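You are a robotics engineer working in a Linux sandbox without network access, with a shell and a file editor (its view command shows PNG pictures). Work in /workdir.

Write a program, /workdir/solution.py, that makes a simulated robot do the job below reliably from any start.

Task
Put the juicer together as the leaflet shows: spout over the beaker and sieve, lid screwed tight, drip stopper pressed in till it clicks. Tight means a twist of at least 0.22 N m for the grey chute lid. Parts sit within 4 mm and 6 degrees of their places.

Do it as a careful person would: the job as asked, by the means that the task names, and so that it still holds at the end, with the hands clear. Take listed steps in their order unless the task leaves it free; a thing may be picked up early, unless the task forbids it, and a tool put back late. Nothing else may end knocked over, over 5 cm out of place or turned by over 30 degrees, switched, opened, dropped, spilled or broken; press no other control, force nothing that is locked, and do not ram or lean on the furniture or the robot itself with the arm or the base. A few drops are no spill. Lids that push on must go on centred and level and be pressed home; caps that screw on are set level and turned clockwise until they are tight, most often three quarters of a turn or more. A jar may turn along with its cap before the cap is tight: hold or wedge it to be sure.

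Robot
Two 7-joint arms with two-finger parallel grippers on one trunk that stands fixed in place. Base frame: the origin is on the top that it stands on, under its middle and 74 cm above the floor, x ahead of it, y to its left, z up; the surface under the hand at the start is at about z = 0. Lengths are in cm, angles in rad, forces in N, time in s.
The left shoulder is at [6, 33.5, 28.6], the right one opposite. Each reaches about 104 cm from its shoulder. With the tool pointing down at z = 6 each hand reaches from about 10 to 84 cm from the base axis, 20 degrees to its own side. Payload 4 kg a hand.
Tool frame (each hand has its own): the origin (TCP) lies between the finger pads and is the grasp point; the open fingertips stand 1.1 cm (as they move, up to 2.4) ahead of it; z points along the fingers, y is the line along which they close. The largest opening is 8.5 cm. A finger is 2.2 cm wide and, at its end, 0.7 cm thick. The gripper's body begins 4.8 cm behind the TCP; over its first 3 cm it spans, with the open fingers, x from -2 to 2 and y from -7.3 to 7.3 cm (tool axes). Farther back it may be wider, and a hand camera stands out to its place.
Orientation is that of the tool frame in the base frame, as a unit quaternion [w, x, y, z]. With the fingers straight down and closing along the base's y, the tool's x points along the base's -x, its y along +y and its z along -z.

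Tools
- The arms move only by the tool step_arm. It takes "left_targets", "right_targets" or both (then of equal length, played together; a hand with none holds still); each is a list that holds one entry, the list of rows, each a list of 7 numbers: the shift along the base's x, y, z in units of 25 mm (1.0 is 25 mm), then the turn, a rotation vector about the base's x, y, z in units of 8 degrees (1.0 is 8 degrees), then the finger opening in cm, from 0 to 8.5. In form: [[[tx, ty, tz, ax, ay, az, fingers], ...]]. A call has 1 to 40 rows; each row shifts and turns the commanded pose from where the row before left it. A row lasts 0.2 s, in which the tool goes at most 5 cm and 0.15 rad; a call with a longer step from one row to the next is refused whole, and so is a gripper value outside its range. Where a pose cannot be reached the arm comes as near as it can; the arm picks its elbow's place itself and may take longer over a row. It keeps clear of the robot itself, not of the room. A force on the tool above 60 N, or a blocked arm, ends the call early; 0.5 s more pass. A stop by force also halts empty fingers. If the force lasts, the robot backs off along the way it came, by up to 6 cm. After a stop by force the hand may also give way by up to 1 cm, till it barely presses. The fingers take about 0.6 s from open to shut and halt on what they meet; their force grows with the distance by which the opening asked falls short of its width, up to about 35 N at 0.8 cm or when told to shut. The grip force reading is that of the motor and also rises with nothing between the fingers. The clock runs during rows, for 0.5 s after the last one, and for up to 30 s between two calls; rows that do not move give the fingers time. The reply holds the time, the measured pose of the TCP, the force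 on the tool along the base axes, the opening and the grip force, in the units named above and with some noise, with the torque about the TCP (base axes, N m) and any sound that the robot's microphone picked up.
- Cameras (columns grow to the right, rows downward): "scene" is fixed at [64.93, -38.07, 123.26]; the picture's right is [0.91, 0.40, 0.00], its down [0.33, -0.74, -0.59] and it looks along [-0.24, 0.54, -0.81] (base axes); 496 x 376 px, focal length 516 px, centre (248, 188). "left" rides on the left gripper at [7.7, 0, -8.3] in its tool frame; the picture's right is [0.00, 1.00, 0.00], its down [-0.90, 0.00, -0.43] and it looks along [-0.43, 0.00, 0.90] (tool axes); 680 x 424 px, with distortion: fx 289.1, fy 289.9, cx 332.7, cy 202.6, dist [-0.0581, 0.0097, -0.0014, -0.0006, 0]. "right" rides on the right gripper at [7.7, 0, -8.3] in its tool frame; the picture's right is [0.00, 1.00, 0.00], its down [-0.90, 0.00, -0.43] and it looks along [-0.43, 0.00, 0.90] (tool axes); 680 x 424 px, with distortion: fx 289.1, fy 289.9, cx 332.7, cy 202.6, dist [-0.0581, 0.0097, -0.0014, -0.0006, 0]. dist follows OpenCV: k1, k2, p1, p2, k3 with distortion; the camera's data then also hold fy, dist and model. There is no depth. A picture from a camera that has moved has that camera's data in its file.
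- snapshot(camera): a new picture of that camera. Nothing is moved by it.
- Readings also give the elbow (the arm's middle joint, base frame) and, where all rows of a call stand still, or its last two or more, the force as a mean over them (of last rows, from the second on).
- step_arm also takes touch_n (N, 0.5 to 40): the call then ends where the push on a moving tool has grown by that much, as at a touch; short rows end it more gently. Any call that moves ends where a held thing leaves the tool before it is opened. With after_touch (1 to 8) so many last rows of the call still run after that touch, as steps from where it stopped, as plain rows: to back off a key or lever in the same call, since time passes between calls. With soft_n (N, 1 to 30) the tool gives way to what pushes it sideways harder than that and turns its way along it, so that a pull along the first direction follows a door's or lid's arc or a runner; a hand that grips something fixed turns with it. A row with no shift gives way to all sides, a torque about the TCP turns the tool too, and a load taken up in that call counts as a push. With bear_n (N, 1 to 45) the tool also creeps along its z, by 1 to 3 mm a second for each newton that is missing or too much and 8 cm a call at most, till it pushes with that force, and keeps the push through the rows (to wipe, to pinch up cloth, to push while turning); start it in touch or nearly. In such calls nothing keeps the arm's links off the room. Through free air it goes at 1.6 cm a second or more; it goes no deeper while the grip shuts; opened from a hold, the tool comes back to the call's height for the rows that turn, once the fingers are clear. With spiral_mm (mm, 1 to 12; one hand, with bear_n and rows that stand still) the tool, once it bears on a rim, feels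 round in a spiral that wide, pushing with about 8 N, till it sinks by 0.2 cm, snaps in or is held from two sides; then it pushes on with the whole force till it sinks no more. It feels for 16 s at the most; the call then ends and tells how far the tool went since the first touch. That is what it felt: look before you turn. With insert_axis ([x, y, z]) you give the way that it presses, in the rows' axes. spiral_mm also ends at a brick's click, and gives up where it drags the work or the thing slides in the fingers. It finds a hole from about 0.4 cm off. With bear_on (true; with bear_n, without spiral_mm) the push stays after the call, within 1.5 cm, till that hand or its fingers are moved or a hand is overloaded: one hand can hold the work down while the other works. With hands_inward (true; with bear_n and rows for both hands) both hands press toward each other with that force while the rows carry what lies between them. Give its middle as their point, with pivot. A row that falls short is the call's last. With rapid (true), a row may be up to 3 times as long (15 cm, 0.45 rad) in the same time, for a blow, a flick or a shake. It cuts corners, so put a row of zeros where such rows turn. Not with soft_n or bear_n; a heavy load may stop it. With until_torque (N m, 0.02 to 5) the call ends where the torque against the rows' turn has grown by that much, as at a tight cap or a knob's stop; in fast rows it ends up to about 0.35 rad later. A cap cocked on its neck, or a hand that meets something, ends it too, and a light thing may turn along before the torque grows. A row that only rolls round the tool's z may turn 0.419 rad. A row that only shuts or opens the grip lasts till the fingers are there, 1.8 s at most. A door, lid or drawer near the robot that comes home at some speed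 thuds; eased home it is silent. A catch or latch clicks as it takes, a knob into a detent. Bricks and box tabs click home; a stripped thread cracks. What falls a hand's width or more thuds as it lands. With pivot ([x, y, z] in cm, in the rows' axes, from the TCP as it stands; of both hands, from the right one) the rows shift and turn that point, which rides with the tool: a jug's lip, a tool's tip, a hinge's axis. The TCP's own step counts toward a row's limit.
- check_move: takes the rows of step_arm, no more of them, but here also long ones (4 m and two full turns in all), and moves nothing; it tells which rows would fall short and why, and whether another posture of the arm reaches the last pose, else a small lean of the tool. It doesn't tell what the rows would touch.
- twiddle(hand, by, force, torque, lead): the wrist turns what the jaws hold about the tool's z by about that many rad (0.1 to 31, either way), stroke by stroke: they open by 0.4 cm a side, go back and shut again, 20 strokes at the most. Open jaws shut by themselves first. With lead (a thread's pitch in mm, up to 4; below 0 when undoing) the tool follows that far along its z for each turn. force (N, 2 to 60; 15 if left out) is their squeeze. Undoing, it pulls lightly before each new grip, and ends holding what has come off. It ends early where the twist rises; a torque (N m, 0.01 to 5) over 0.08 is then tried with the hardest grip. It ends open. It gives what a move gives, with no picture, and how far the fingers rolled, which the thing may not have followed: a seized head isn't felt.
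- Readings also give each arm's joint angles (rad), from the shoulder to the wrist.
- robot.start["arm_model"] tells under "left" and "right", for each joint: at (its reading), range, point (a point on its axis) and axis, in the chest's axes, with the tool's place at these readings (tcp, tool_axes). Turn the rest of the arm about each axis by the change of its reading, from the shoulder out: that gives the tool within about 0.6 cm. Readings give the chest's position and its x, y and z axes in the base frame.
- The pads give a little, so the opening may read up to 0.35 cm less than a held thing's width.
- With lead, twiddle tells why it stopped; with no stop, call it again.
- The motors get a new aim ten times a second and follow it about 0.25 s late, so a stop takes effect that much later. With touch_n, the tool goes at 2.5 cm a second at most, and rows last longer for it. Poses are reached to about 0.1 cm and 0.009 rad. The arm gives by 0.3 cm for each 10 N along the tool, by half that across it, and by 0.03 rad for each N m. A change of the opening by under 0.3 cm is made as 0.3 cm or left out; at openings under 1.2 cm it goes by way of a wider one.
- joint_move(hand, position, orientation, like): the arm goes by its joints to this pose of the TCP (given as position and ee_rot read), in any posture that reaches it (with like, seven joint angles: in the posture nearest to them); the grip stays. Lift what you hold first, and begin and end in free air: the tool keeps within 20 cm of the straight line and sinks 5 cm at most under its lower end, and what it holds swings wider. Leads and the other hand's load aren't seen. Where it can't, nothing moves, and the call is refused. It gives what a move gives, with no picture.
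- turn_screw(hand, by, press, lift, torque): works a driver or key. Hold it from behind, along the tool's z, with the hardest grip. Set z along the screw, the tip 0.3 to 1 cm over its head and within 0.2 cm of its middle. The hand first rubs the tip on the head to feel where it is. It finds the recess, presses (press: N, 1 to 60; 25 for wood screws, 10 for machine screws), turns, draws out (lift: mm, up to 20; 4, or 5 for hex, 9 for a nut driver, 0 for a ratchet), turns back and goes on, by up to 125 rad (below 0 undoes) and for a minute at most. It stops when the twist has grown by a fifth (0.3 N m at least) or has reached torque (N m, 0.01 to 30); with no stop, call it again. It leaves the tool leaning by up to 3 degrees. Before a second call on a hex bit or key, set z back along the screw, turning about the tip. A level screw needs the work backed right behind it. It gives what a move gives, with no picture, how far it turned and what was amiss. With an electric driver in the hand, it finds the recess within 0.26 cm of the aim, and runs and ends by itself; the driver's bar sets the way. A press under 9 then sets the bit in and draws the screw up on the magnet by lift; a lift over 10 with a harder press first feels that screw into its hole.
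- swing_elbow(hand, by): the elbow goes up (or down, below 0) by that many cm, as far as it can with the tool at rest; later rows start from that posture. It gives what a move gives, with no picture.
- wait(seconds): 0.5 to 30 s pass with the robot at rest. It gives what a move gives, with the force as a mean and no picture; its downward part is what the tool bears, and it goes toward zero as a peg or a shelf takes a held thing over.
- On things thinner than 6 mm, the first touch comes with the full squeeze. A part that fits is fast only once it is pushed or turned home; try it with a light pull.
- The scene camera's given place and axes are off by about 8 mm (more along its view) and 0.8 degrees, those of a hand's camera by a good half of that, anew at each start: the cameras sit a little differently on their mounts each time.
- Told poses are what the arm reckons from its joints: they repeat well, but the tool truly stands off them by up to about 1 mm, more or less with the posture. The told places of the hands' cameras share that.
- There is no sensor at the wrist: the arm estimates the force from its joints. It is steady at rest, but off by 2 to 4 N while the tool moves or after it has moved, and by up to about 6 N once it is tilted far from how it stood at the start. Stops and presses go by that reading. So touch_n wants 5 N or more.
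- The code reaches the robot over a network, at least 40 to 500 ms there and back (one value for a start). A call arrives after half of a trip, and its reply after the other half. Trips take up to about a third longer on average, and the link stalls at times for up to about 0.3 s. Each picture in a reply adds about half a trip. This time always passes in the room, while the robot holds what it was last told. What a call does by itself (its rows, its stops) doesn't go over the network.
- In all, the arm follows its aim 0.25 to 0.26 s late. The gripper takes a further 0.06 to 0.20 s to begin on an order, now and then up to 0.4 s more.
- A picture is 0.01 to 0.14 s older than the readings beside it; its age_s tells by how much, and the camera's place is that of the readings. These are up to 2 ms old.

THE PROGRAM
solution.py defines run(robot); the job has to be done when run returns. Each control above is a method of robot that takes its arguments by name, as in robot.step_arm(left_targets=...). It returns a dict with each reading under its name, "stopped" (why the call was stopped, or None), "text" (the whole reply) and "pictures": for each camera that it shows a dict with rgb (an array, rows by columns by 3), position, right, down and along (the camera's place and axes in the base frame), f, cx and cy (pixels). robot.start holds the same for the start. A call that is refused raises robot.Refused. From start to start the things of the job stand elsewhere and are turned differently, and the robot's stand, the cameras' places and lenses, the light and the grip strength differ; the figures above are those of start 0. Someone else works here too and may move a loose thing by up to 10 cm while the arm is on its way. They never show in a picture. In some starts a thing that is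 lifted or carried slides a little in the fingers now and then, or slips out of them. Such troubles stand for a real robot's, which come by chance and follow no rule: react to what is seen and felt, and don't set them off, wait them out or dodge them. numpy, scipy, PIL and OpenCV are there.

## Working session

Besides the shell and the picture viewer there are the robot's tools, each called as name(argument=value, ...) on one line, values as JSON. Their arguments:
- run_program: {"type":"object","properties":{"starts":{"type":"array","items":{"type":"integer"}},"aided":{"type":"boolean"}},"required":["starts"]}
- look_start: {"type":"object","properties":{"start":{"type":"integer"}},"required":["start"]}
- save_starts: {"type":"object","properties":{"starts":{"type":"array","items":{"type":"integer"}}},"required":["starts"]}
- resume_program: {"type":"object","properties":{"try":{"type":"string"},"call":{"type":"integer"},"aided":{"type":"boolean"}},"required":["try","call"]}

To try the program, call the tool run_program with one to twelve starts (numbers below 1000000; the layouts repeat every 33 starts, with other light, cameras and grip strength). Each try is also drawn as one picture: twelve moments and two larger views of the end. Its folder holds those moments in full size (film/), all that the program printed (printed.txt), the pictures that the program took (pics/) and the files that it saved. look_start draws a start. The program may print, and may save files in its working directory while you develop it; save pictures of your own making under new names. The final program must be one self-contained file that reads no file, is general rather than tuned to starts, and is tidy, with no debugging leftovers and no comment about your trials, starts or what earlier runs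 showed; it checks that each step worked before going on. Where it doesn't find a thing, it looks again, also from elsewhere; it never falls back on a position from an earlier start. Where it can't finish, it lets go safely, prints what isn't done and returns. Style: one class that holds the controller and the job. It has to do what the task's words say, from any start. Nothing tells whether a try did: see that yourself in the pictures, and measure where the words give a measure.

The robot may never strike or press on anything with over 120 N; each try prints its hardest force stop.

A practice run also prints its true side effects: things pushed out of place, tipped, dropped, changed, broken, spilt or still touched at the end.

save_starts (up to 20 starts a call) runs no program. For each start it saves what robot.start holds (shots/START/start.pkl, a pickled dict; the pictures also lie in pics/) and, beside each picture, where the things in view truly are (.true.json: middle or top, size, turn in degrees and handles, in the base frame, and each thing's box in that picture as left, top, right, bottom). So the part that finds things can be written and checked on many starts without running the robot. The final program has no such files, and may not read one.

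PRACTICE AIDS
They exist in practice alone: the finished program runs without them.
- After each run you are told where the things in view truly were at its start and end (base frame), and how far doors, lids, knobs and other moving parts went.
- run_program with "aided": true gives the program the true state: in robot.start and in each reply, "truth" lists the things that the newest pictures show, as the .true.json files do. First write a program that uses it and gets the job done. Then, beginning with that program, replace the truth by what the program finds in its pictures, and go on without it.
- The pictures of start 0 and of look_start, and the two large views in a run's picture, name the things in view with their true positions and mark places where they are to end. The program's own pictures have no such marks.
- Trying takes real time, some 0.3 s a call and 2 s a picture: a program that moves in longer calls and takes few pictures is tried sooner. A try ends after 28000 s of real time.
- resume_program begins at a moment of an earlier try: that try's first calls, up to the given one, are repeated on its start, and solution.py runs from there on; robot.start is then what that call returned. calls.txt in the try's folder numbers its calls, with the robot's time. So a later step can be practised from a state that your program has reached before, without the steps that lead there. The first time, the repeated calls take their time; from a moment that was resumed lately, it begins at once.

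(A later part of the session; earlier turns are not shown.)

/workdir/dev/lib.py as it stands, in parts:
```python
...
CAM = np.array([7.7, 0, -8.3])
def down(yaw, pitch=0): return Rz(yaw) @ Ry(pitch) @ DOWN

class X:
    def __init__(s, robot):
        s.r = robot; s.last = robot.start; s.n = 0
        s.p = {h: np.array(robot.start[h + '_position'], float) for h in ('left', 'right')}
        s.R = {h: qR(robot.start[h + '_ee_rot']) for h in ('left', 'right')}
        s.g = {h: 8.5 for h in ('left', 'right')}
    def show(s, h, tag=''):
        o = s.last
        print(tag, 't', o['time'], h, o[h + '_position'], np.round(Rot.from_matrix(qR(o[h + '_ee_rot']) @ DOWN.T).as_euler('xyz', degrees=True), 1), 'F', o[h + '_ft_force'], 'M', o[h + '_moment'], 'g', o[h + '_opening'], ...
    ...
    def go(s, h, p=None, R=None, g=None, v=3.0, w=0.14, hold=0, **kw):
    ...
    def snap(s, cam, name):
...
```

View /workdir/pics/a.png

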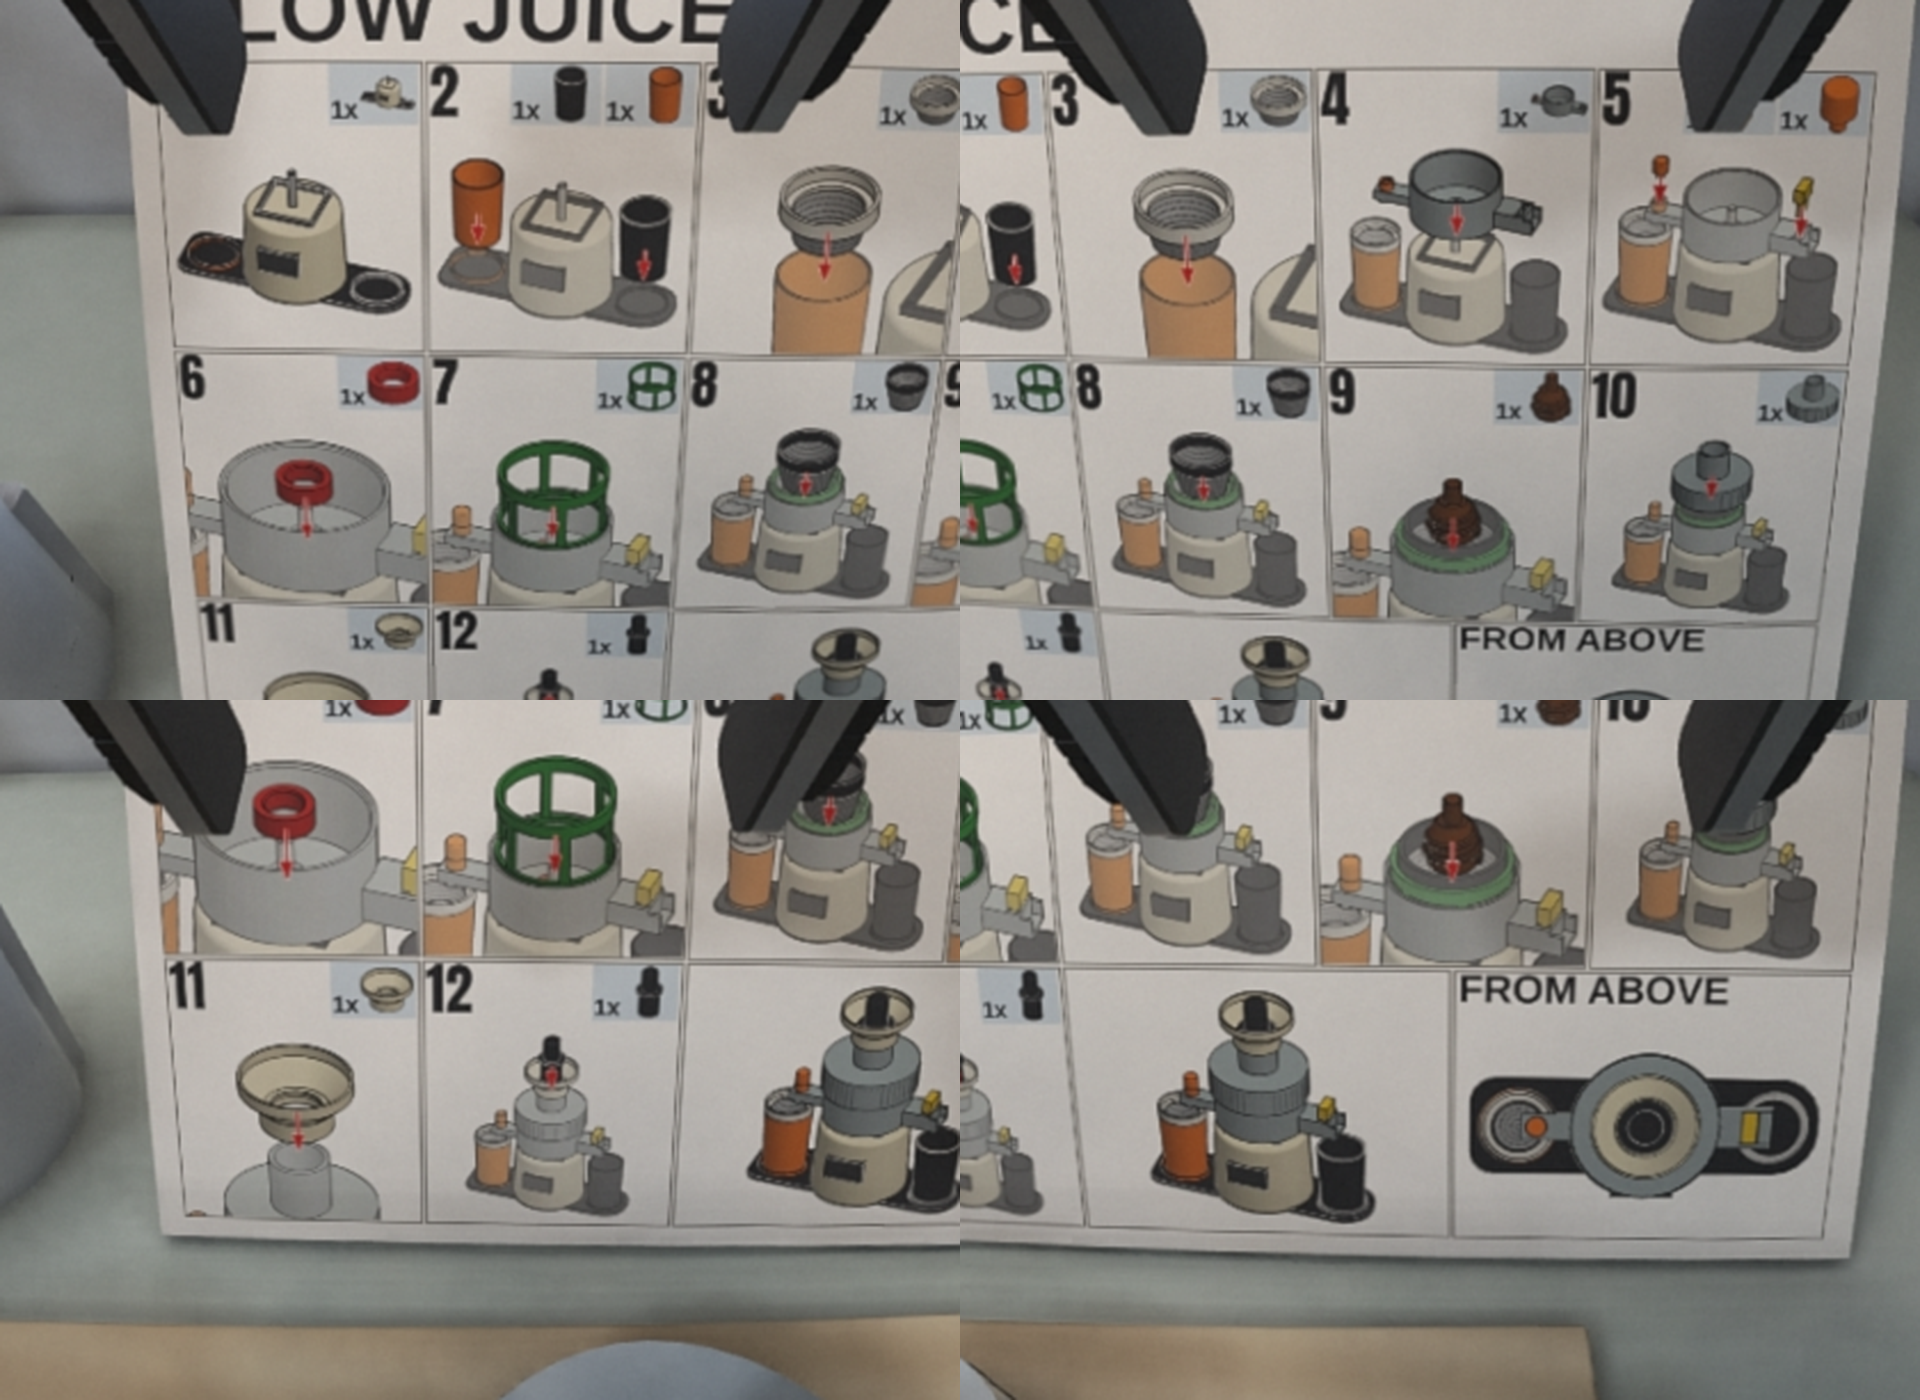

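View /workdir/runs/004_start21/film.png

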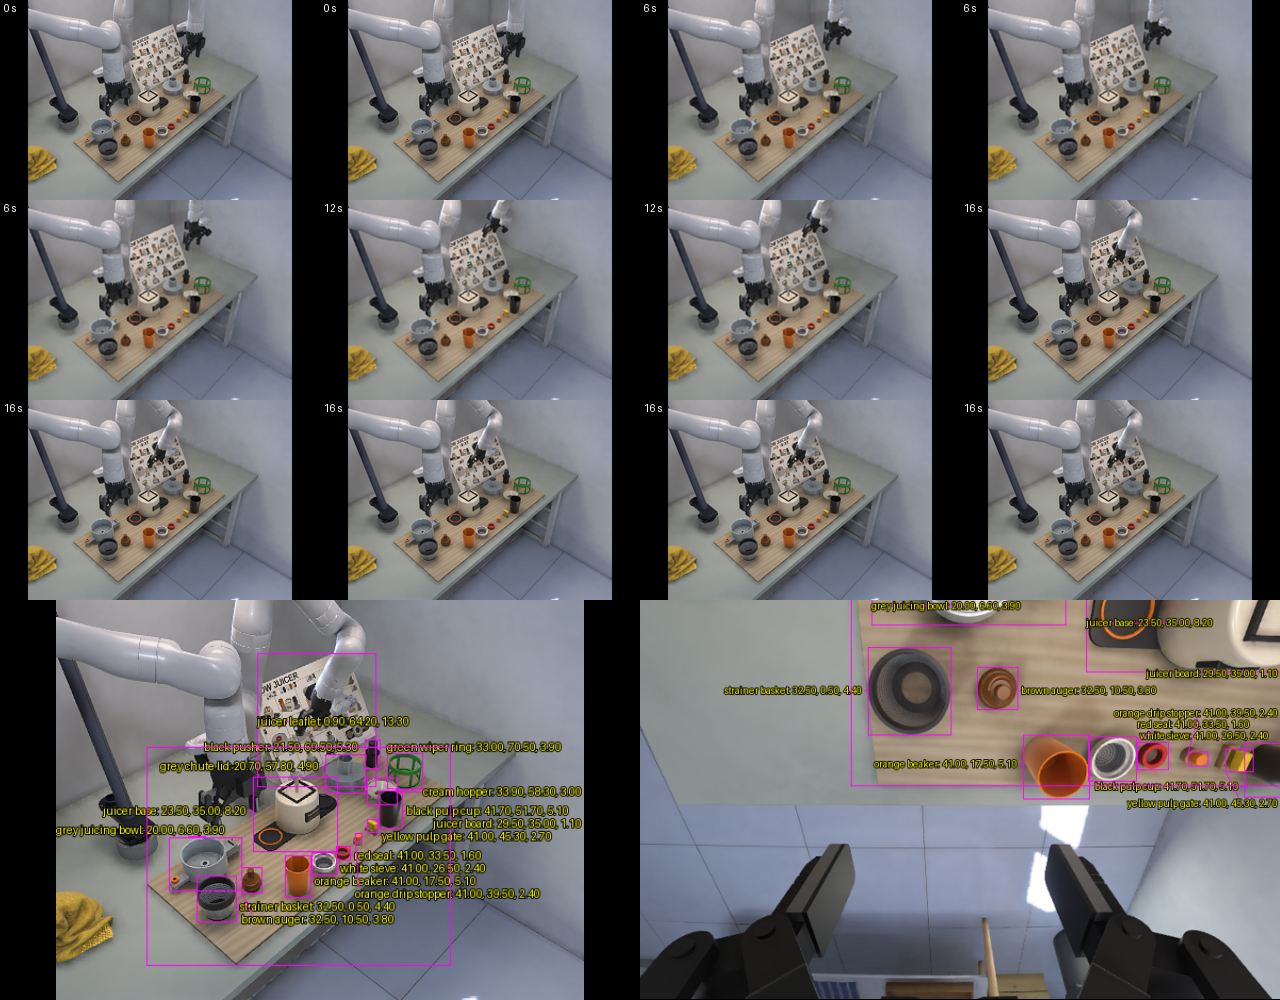

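```bash
cd /workdir && cat > dev/e2.py <<'EOF'
def run(robot):
    x = X(robot)
    def look(h, name, c, d, yaw, pitch):
        R = down(yaw, pitch); al = R @ np.array([-.43, 0, .9])
        p = np.array(c) - al * d - R @ CAM
        x.go(h, p, R, v=4.5); x.show(h, name); x.snap(h, name)
    x.go('right', [35, -25, 35], v=4.5)
    x.go('left', [35, 55, 34], v=4.5)
    # top views (camera vertical)
    for name, c, d in [('lid', (20.7, 57.8, 5), 24), ('pusher', (21.5, 69.5, 5), 24), ('wiper', (33, 70.5, 4), 22), ('hopper', (33.9, 58.3, 3), 22), ('cup', (41.7, 51.7, 5), 22),
                    ('gate', (41, 42, 2), 16), ('seal', (41, 31, 2), 18), ('beaker', (41, 17.5, 5), 22)]:
        look('left', 'top_' + name, c, d, 0, 25.5)
    x.go('left', [30, 20, 30], v=4.5)
    for name, c, d in [('base', (23.5, 35, 12), 24), ('baseL', (23.5, 45, 12), 24), ('baseR', (23.5, 25, 12), 24), ('bowl', (20, 7, 5), 24), ('auger', (32.5, 10.5, 4), 20), ('basket', (32.5, 0.5, 4), 21)]:
        look('left', 'top_' + name, c, d, 0, 25.5)
    x.go('left', [40, 10, 30], down(-90), v=4.5)
    x.go('left', [45, 10, 30], down(-179.9), v=4.5)
    for name, c, d in [('basket', (32.5, 0.5, 4), 22), ('auger', (32.5, 10.5, 4), 22), ('beaker', (41, 17.5, 5), 20), ('sieve', (41, 28, 3), 17), ('stopper', (41, 39.5, 2.5), 16), ('gate', (41, 45.3, 2.5), 16), ('hopper', (33.9, 58.3, 5), 26), ('wiper', (33, 70.5, 4), 22)]:
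        if name == 'hopper': x.go('left', x.p['left'] + [0, 0, 8])
        if name == 'beaker': x.go('left', x.p['left'] + [10, 0, 0])
        look('left', 'side_' + name, c, d, -180, -30)
    x.go('left', x.p['left'] + [0, 0, 10])
    for name, c, d in [('pusher', (21.5, 69.5, 6), 25), ('lid', (20.7, 57.8, 6), 25), ('base', (23.5, 35, 11), 28), ('bowl', (20, 7, 5), 26)]:
        if name == 'base': x.go('left', x.p['left'] + [10, 0, 3])
        look('left', 'side_' + name, c, d, -180, -25)
EOF
cat dev/lib.py dev/e2.py > solution.py; python3 -c "
exec(open('dev/lib.py').read())
for yaw,pitch,c,d in [(0,25.5,(41, 42, 2), 16),(0,25.5,(23.5,35,12),24),(-180,-30,(41,39.5,2.5),16),(-180,-30,(32.5,.5,4),22),(-180,-30,(33.9, 58.3, 5), 26),(-180,-25,(20,7,5),26),(-180,-25,(20.7,57.8,6),25)]:
    R=down(yaw,pitch);al=R@np.array([-.43,0,.9]);print(al.round(2),np.array(c)-al*d-R@CAM)
"
```

```text
[ 0.  0. -1.] [44.36623762 42.          7.15275114]
[ 0.  0. -1.] [26.86102414 35.         25.13232336]
[-0.82 -0.   -0.56] [43.33985917 39.5         8.19275496]
[-0.82 -0.   -0.56] [39.77420471  0.5        13.07929214]
[-0.82 -0.   -0.56] [44.46376841 58.3        16.3369836 ]
[-0.77 -0.   -0.63] [29.53548685  7.         17.21453603]
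[-0.77 -0.   -0.63] [29.46541807 57.8        17.58058488]
```

```bash
cd /workdir && sed -i "s/('gate', (41, 42, 2), 16), ('seal', (41, 31, 2), 18)/('gate', (41, 42, 2), 20.5), ('seal', (41, 31, 2), 20.5)/; s/('beaker', (41, 17.5, 5), 20), ('sieve', (41, 28, 3), 17), ('stopper', (41, 39.5, 2.5), 16), ('gate', (41, 45.3, 2.5), 16)/('beaker', (41, 17.5, 5), 23), ('sieve', (41, 28, 3), 20), ('stopper', (41, 39.5, 2.5), 18), ('gate', (41, 45.3, 2.5), 22)/" dev/e2.py; cat dev/lib.py dev/e2.py > solution.py
```

```text
(no output)
```

run_program(starts=[21])

```text
start 21: the program ran to its end; ended at 61 s after 61 calls; force stops 0; side effects: none; picture: runs/005_start21/film.png
truly, at the start (base frame, cm): orange beaker middle [41.0, 17.5, 5.1], turned 90.0 degrees; black pulp cup middle [41.7, 51.7, 5.1], turned 90.0 degrees; white sieve middle [41.0, 26.5, 2.4], turned 90.0 degrees; grey juicing bowl middle [20.0, 6.6, 3.9], turned 90.0 degrees; red seal middle [41.0, 33.5, 1.6], turned 90.0 degrees; green wiper ring middle [33.0, 70.5, 3.9], turned 90.0 degrees; strainer basket middle [32.5, 0.5, 4.4], turned 90.0 degrees; brown auger middle [32.5, 10.5, 3.8], turned 90.0 degrees; cream hopper middle [33.9, 58.3, 3.0], turned 90.0 degrees; black pusher middle [21.5, 69.5, 5.3], turned 90.0 degrees; yellow pulp gate middle [41.0, 45.3, 2.7], turned 90.0 degrees; grey chute lid middle [20.7, 57.8, 4.9], turned 90.0 degrees; orange drip stopper middle [41.0, 39.5, 2.4], turned 90.0 degrees; juicer base middle [23.5, 35.0, 8.2], turned 90.0 degrees; juicer board middle [29.5, 35.0, 1.1], turned 90.0 degrees; juicer leaflet middle [0.9, 64.2, 13.3], turned 89.0 degrees
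truly, at the end (base frame, cm): orange beaker middle [41.0, 17.5, 5.1], turned 90.0 degrees; black pulp cup middle [41.7, 51.7, 5.1], turned 90.0 degrees; white sieve middle [41.0, 26.5, 2.4], turned 90.0 degrees; grey juicing bowl middle [20.0, 6.6, 3.9], turned 90.0 degrees; red seal middle [41.0, 33.5, 1.6], turned 90.0 degrees; green wiper ring middle [33.0, 70.5, 3.9], turned 90.0 degrees; strainer basket middle [38.7, -1.6, 4.4], turned 89.0 degrees; brown auger middle [32.5, 10.5, 3.8], turned 90.0 degrees; cream hopper middle [33.9, 58.3, 3.0], turned 90.0 degrees; black pusher middle [21.5, 69.5, 5.3], turned 90.0 degrees; yellow pulp gate middle [41.0, 45.3, 2.7], turned 90.0 degrees; grey chute lid middle [20.7, 57.8, 4.9], turned 90.0 degrees; orange drip stopper middle [41.0, 39.5, 2.4], turned 90.0 degrees; juicer base middle [23.5, 35.0, 8.2], turned 90.0 degrees; juicer board middle [29.5, 35.0, 1.1], turned 90.0 degrees
eft [49.05, 17.5, 14.71] [ 1.000e-01 -2.990e+01 -1.799e+02] F [1.0, -1.3, 1.4] M [0.27, -0.08, -0.25] g 8.52 0.0 q [0.545, 0.93, 0.625, 1.173, -0.494, 1.714, 0.068] None ["left joints allow a turn about the tool's z of: [4.014, -3.491]"]
side_sieve t 41.4 left [46.64, 27.98, 10.89] [ 1.000e-01 -3.000e+01 -1.799e+02] F [0.8, -0.9, -0.6] M [0.16, -0.01, -0.14] g 8.52 0.2 q [0.436, 0.911, 0.663, 1.4, -0.433, 1.534, 0.295] None ["left joints allow a turn about the tool's z of: [4.014, -3.84]"]
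side_stopper t 43.4 left [45.06, 39.4, 9.31] [  -0.2  -29.9 -179.8] F [1.0, -2.0, -1.1] M [0.26, 0.12, -0.23] g 8.52 0.0 q [0.258, 0.92, 0.689, 1.471, -0.361, 1.436, 0.496] None ["left joints allow a turn about the tool's z of: [3.84, -4.189]"]
side_gate t 44.5 left [48.35, 45.24, 11.57] [  -0.   -30.  -179.9] F [0.3, -1.9, 1.1] M [0.25, -0.06, -0.17] g 8.52 0.1 q [0.122, 0.96, 0.688, 1.271, -0.323, 1.562, 0.546] None ["left joints allow a turn about the tool's z of: [3.491, -4.014]"]
side_hopper t 48.6 left [44.58, 58.19, 16.37] [  -0.3  -29.9 -179.9] F [1.3, -3.0, 1.1] M [0.41, 0.08, -0.26] g 8.52 0.1 q [-0.096, 0.916, 0.735, 1.201, -0.223, 1.607, 0.759] None ["left joints allow a turn about the tool's z of: [3.142, -4.363]"]
side_wiper t 49.9 left [40.32, 70.41, 13.02] [ 1.000e-01 -3.000e+01 -1.799e+02] F [2.0, -1.7, 0.1] M [0.17, 0.23, -0.15] g 8.52 0.1 q [-0.339, 1.016, 0.73, 1.098, -0.204, 1.541, 0.932] None ["left joints allow a turn about the tool's z of: [2.618, -4.538]"]
side_pusher t 53.2 left [30.26, 69.44, 17.53] [-1.000e-01 -2.510e+01 -1.798e+02] F [-0.2, -2.8, 0.8] M [0.49, -0.03, -0.19] g 8.52 0.1 q [-0.326, 0.749, 0.792, 1.494, -0.138, 1.319, 1.073] None ["left joints allow a turn about the tool's z of: [3.142, -4.887]"]
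side_lid t 54.6 left [29.44, 57.69, 17.51] [  -0.3  -25.2 -179.7] F [0.7, -2.2, -1.7] M [0.34, 0.28, -0.12] g 8.52 0.0 q [-0.051, 0.595, 0.822, 1.792, -0.103, 1.229, 0.89] None ["left joints allow a turn about the tool's z of: [3.491, -5.061]"]
side_base t 58.0 left [34.54, 34.97, 24.47] [  -0.2  -25.2 -179.7] F [1.0, -2.6, -0.3] M [0.35, 0.29, -0.19] g 8.52 0.1 q [0.518, 0.419, 0.796, 1.759, -0.168, 1.513, 0.339] None ["left joints allow a turn about the tool's z of: [2.967, -4.363]"]
side_bowl t 60.8 left [29.64, 7.0, 17.28] [ 1.000e-01 -2.510e+01 -1.798e+02] F [0.9, -0.1, 1.6] M [0.07, 0.05, -0.06] g 8.52 0.1 q [1.019, 0.562, 0.609, 1.761, -0.497, 1.367, -0.209] None ["left joints allow a turn about the tool's z of: [5.061, -3.491]"]
```

```bash
cd /workdir && cat > dev/mont.py <<'EOF'
import sys
from PIL import Image, ImageDraw
def mont(files, out, cols=4, box=(190,60,490,360), size=450, rot=0):
    w=size; h=int(size*(box[3]-box[1])/(box[2]-box[0])) if box else None
    ims=[]
    for f in files:
        a=Image.open(f).convert('RGB')
        if box: a=a.crop(box)
        else: h=int(size*a.height/a.width)
        a=a.rotate(rot).resize((w,h),Image.LANCZOS); ImageDraw.Draw(a).text((3,3),f.split('/')[-1],fill=(255,255,0)); ims.append(a)
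    h=max(a.height for a in ims)
    im=Image.new('RGB',(w*cols,h*((len(ims)+cols-1)//cols)))
    for k,a in enumerate(ims): im.paste(a,((k%cols)*w,(k//cols)*h))
    im.save(out)
EOF
python3 -c "
import sys; sys.path.insert(0,'dev')
from mont import mont
d='runs/005_start21/'
mont([d+'top_'+n+'.png' for n in 'lid pusher wiper hopper cup gate seal beaker base bowl auger basket'.split()],'pics/a.png',box=(173,43,493,363),size=480)
mont([d+'side_'+n+'.png' for n in 'lid pusher wiper hopper stopper gate sieve beaker base bowl auger basket'.split()],'pics/b.png',box=(203,73,463,333),size=480,rot=180)
"
```

```text
(no output)
```

View /workdir/pics/a.png

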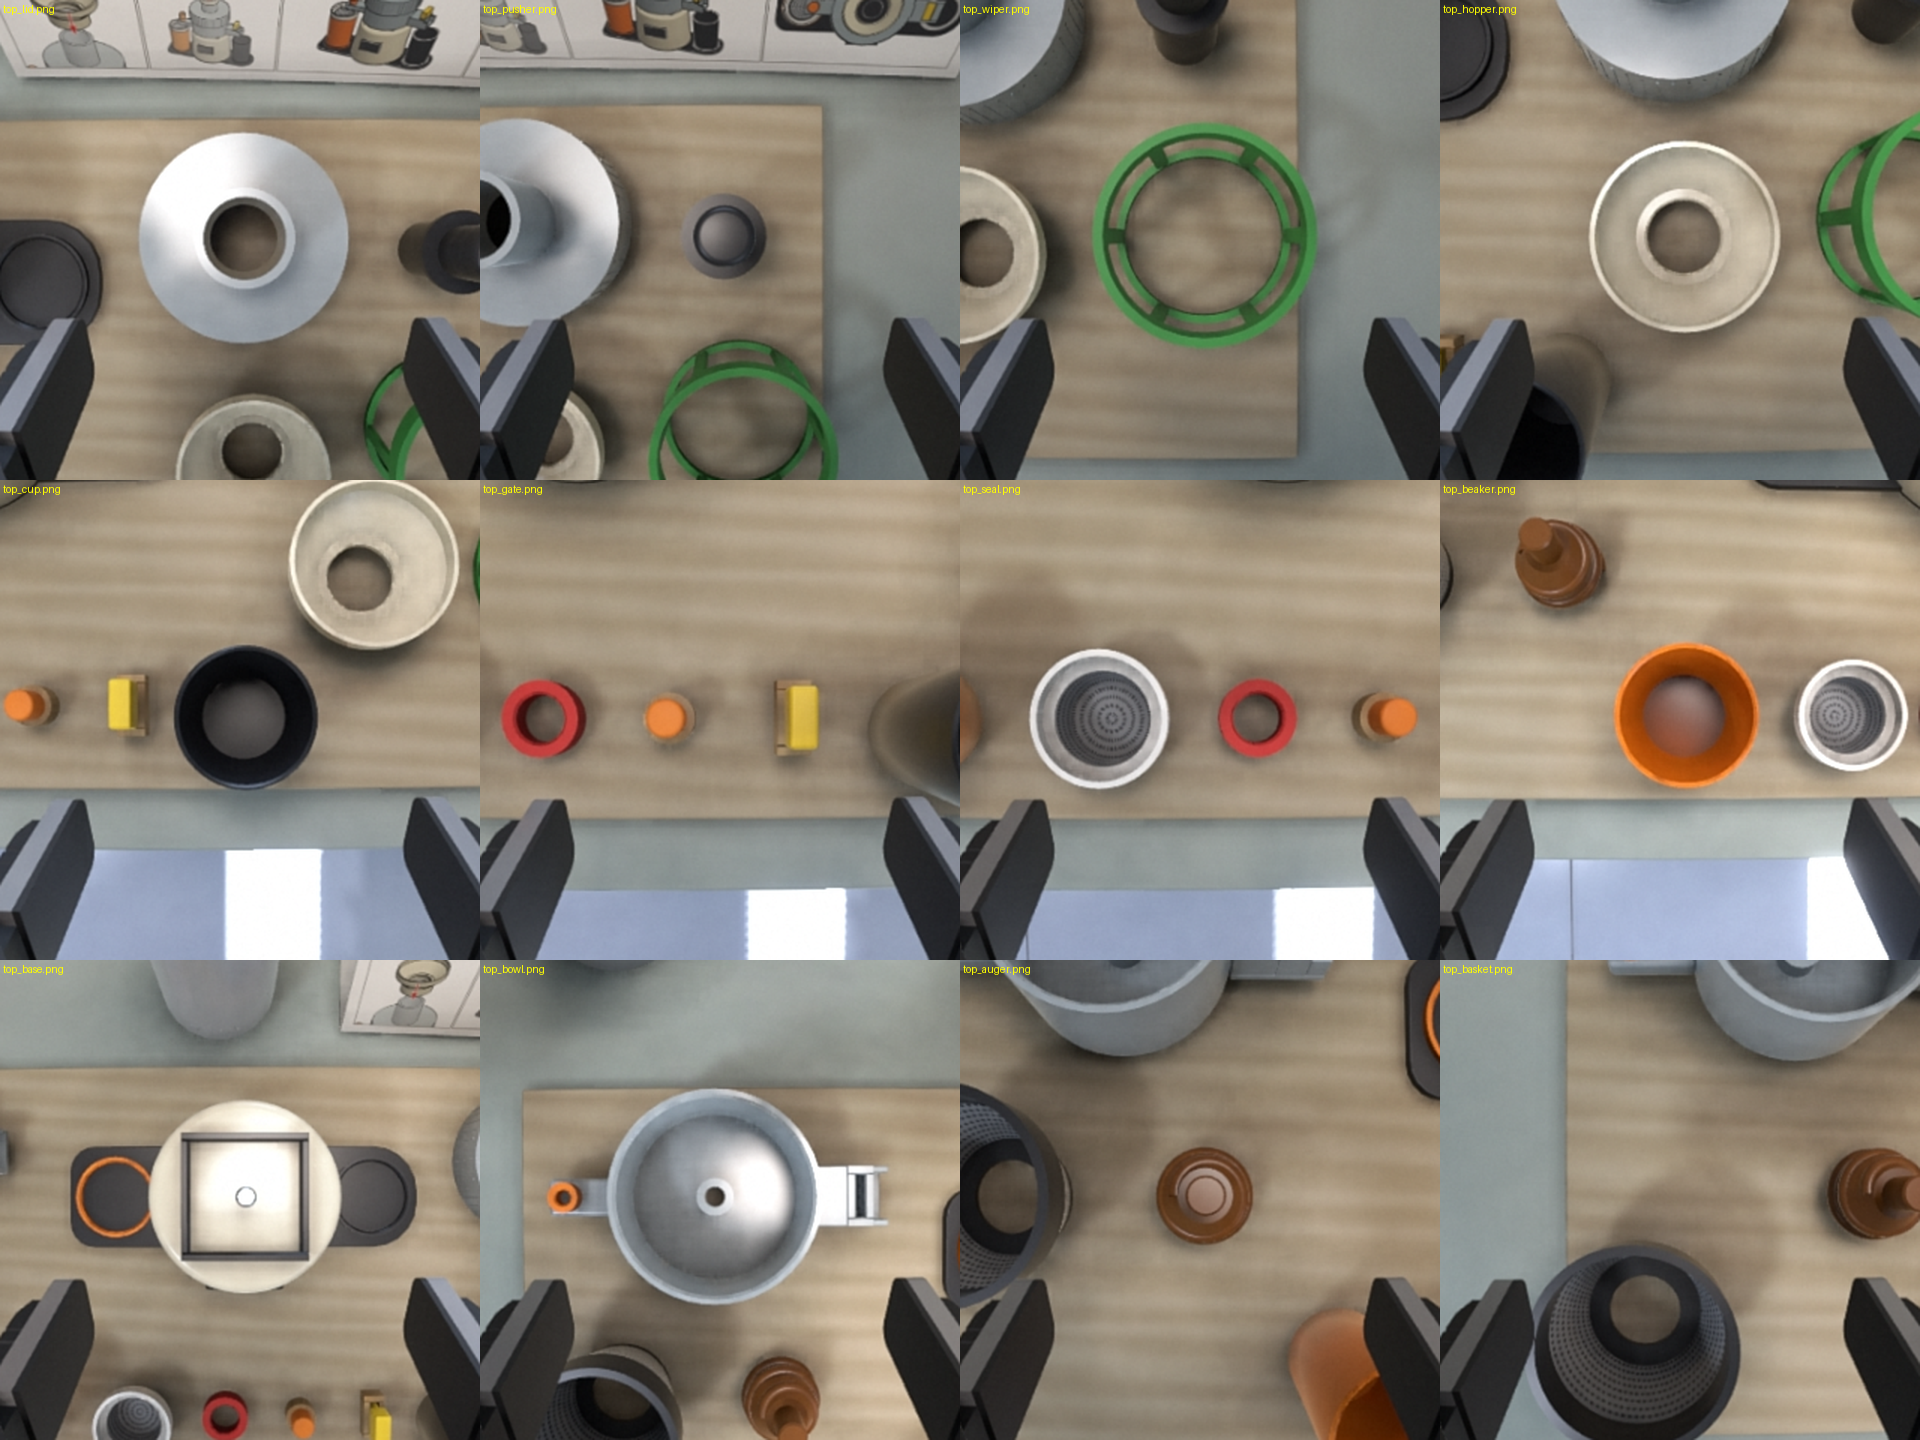

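View /workdir/pics/b.png

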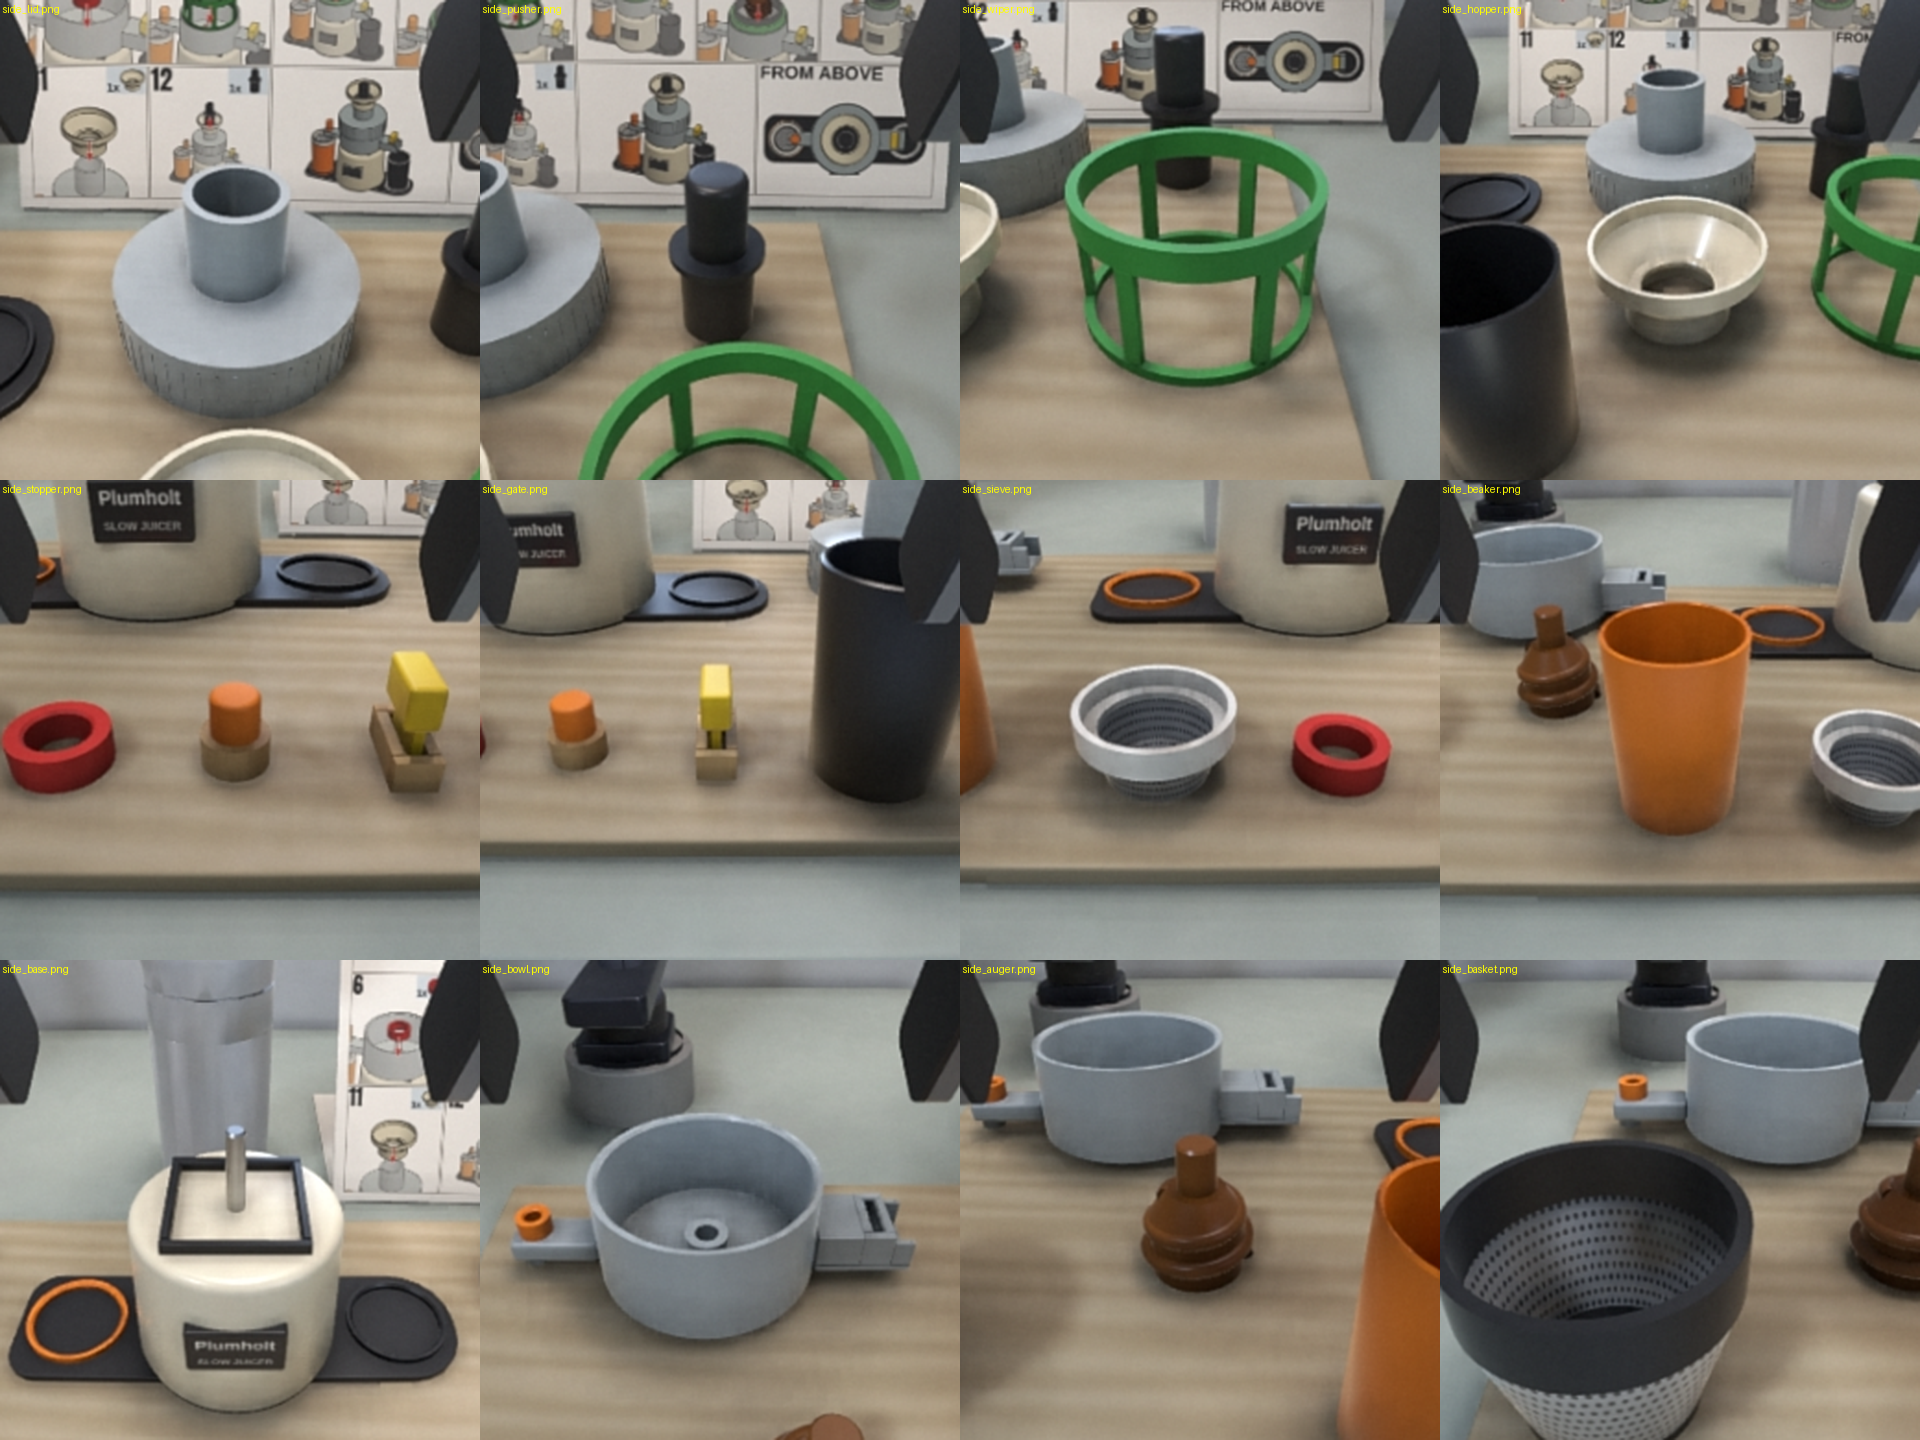

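```bash
cd /workdir && cat > dev/meas.py <<'EOF'
import pickle, glob, numpy as np, cv2
from scipy.spatial.transform import Rotation as Rot
from scipy.optimize import least_squares
def load(f):
    p=pickle.load(open(f,'rb')); p['name']=f.split('/')[-1][:-4]
    p['im']=cv2.GaussianBlur(p['rgb'].astype(np.float32),(0,0),0.6)
    return p
def cam(p,cal):
    A=np.array([p['right'],p['down'],p['along']]).T
    u,_,vt=np.linalg.svd(A); A=u@vt
    return A@Rot.from_rotvec(cal[3:6]).as_matrix(), p['position']+A@cal[:3]
def proj(p,P,cal):
    A,c=cam(p,cal); q=(P-c)@A; z=np.maximum(q[...,2],1e-3); x=q[...,0]/z; y=q[...,1]/z
    k1,k2,p1,p2,_=p['dist']; r2=np.minimum(x*x+y*y,4); d=1+k1*r2+k2*r2*r2
    fs=1+(cal[6] if len(cal)>6 else 0)
    return np.stack([(x*d+2*p1*x*y+p2*(r2+2*x*x))*p['f']*fs+p['cx'],(y*d+p1*(r2+2*y*y)+2*p2*x*y)*p['fy']*fs+p['cy']],-1)
def samp(im,uv):
    sh=uv.shape[:-1]; uv=uv.reshape(-1,uv.shape[-2],2).astype(np.float32)
    return cv2.remap(im,uv[...,0],uv[...,1],cv2.INTER_CUBIC,borderMode=cv2.BORDER_REPLICATE).reshape(sh+(3,))
def circ(cx,cy,r,z,n=72):
    a=np.arange(n)*2*np.pi/n
    return np.stack([cx+r*np.cos(a),cy+r*np.sin(a),z+0*a],1), np.stack([-np.sin(a),np.cos(a),0*a],1)
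def inside(uv):
    u,v=uv[...,0],uv[...,1]
    return (u>8)&(u<672)&(v>8)&(v<416)&~((v>250)&(abs(u-333)>100))
def edges(p,P,T,cal,w):
    uv=proj(p,P,cal); t=proj(p,P+.01*T,cal)-uv; t/=np.linalg.norm(t,axis=1,keepdims=True)+1e-12; n=np.stack([t[:,1],-t[:,0]],1)
    s=np.arange(-w-1,w+1.01,.25)
    pr=samp(p['im'],uv[:,None]+s[None,:,None]*n[:,None])
    g=np.linalg.norm(pr[:,4:]-pr[:,:-4],axis=2); s=s[2:-2]
    pk=(g[:,1:-1]>g[:,2:])&(g[:,1:-1]>=g[:,:-2])
    sc=pk*np.minimum(g[:,1:-1],25)*np.exp(-.5*(s[1:-1]/(w*.6))**2)
    k=sc.argmax(1); ok=(sc.max(1)>5)&inside(uv)
    return uv+s[1:-1][k][:,None]*n,n,ok
EOF
cat > dev/m1.py <<'EOF'
import sys; sys.path.insert(0,'dev')
from meas import *
pics=[load(f) for f in sorted(glob.glob('runs/005_start21/*.pkl'))]
# name: cx, cy, r, z
C={'beaker':[41,17.5,2.9,9.3],'seal':[41,33.5,1.8,2.2],'wiper':[33,70.5,4.9,6.9],'hopper':[33.9,58.3,4.3,5.1],'bowl':[20,6.5,5.4,6.9],'lid':[20.7,57.8,5.8,4.9],'sieve':[41,26.5,2.95,3.8],'cup':[41.7,51.7,2.9,9.3]}
names=list(C); x0=np.concatenate([np.zeros(7)]+[C[n] for n in names]); x=x0.copy()
for w in [12,10,8,6,4,3,2,2,1.5,1.5]:
    obs=[]
    for p in pics:
        for i,n in enumerate(names):
            P,T=circ(*x[7+4*i:11+4*i]); 
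            if np.linalg.norm(P.mean(0)-p['position'])>36: continue
            if w>5 and not p['name'].startswith('top') : continue
            uv,nn,ok=edges(p,P,T,x[:7],w)
            if ok.sum()>40: obs.append((p,i,uv[ok],nn[ok],ok))
    def res(x):
        r=[((proj(p,circ(*x[7+4*i:11+4*i])[0][ok],x[:7])-uv)*nn).sum(1) for p,i,uv,nn,ok in obs]
        return np.concatenate(r+[(x-x0)[7:]/(.01 if w>3 else .1),x[:3]/.5,x[3:6]/.01,x[6:7]/(.0001 if w>2 else .01)])
    s=least_squares(res,x,loss='soft_l1' if w>3 else 'cauchy',f_scale=w/4,max_nfev=10,x_scale='jac'); x=s.x
    print(w,len(obs),x[:7].round(4),np.median(abs(s.fun)))
for i,n in enumerate(names): print(n,x[7+4*i:11+4*i].round(3))
np.save('dev/cal005.npy',x[:7])
for p,i,uv,nn,ok in obs:
    r=((proj(p,circ(*x[7+4*i:11+4*i])[0][ok],x[:7])-uv)*nn).sum(1); d=np.linalg.lstsq(nn,r,rcond=None)[0]
    print(p['name'],names[i],d.round(2),end='; ')
EOF
time python3 dev/m1.py
```

```text
12 28 [-0.0911 -0.0541  0.06   -0.0051  0.0013  0.002   0.    ] 0.6981402665203529
10 28 [-0.1545 -0.0381  0.1463 -0.0055  0.0027  0.0025 -0.    ] 0.4939588737265307
8 28 [-0.1993 -0.0019  0.1862 -0.0047  0.0031  0.0031 -0.    ] 0.37415337131400406
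6 28 [-0.203   0.0039  0.2024 -0.005   0.0028  0.0035 -0.    ] 0.2956882404887006
4 55 [-0.1782 -0.0327  0.2358 -0.0073  0.0021  0.0038  0.    ] 0.29593165569630486
3 55 [-0.1543 -0.0467  0.2636 -0.0079  0.0012  0.0038 -0.    ] 0.23176220744711654
2 54 [-0.1497 -0.0478  0.295  -0.0079  0.0011  0.0038 -0.0014] 0.23923307743468453
2 54 [-0.1515 -0.0424  0.3046 -0.0077  0.0012  0.0038 -0.0018] 0.2452659053902565
1.5 52 [-0.1476 -0.0441  0.317  -0.0078  0.0011  0.0038 -0.0024] 0.23755067095907403
1.5 53 [-0.1453 -0.0402  0.3159 -0.0077  0.001   0.0038 -0.0025] 0.24477830323977828
beaker [41.075 17.42   2.785  9.3  ]
seal [41.    33.53   1.788  2.182]
wiper [32.983 70.283  4.654  6.891]
hopper [33.897 58.328  4.308  5.099]
bowl [20.011  6.503  5.41   6.881]
lid [20.677 57.818  5.855  4.482]
sieve [40.998 26.529  2.961  3.799]
cup [41.811 51.709  2.791  9.291]
side_auger beaker [-0.62 -0.02]; side_auger bowl [0.33 0.17]; side_auger sieve [0.3  0.05]; side_base hopper [-0.58  0.03]; side_basket bowl [0.38 0.19]; side_beaker beaker [-0.45 -0.13]; side_beaker seal [0.19 0.02]; side_beaker sieve [-0.02  0.02]; side_bowl bowl [-0.03 -0.05]; side_gate seal [0.05 0.08]; side_gate sieve [0.24 0.25]; side_hopper seal [-0.06 -0.05]; side_hopper wiper [-0.33 -0.03]; side_hopper hopper [-0.  -0.1]; side_hopper cup [-0.22 -0.02]; side_lid lid [-0.66 -0.01]; side_pusher wiper [-0.15 -0.03]; side_pusher hopper [-0.11 -0.09]; side_pusher lid [0.03 0.14]; side_sieve seal [ 0.79 -0.24]; side_sieve sieve [ 0.71 -0.3 ]; side_stopper seal [-0.43  0.19]; side_stopper sieve [-0.47  0.2 ]; side_wiper wiper [-0.04  0.08]; side_wiper hopper [ 0.99 -0.11]; top_baseL lid [-0.11  0.13]; top_baseL cup [-0.02 -0.2 ]; top_baseR beaker [-0.19  0.04]; top_baseR bowl [0.16 0.04]; top_beaker beaker [-0.07  0.01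]; top_beaker seal [0.03 0.02]; top_beaker sieve [ 0.09 -0.1 ]; top_bowl bowl [-0.05 -0.06]; top_cup seal [-0.14  0.1 ]; top_cup wiper [ 0.08 -0.29]; top_cup hopper [-0.1   0.05]; top_cup sieve [-0.11  0.13]; top_cup cup [-0.04 -0.17]; top_gate seal [ 0.05 -0.  ]; top_gate hopper [0.01 0.07]; top_gate sieve [ 0.1 -0.1]; top_gate cup [0.26 0.03]; top_hopper wiper [ 0.26 -0.01]; top_hopper hopper [ 0.18 -0.64]; top_lid hopper [ 0.01 -0.07]; top_lid lid [-0.03 -0.1 ]; top_pusher wiper [0.28 0.09]; top_pusher lid [-0.03 -0.1 ]; top_seal seal [0.28 0.09]; top_seal sieve [0.06 0.11]; top_wiper wiper [ 0.14 -0.07]; top_wiper hopper [-0.03  0.28]; top_wiper lid [-0.13  0.13]; 
real	0m12.188s
user	0m18.628s
sys	0m0.246s
```

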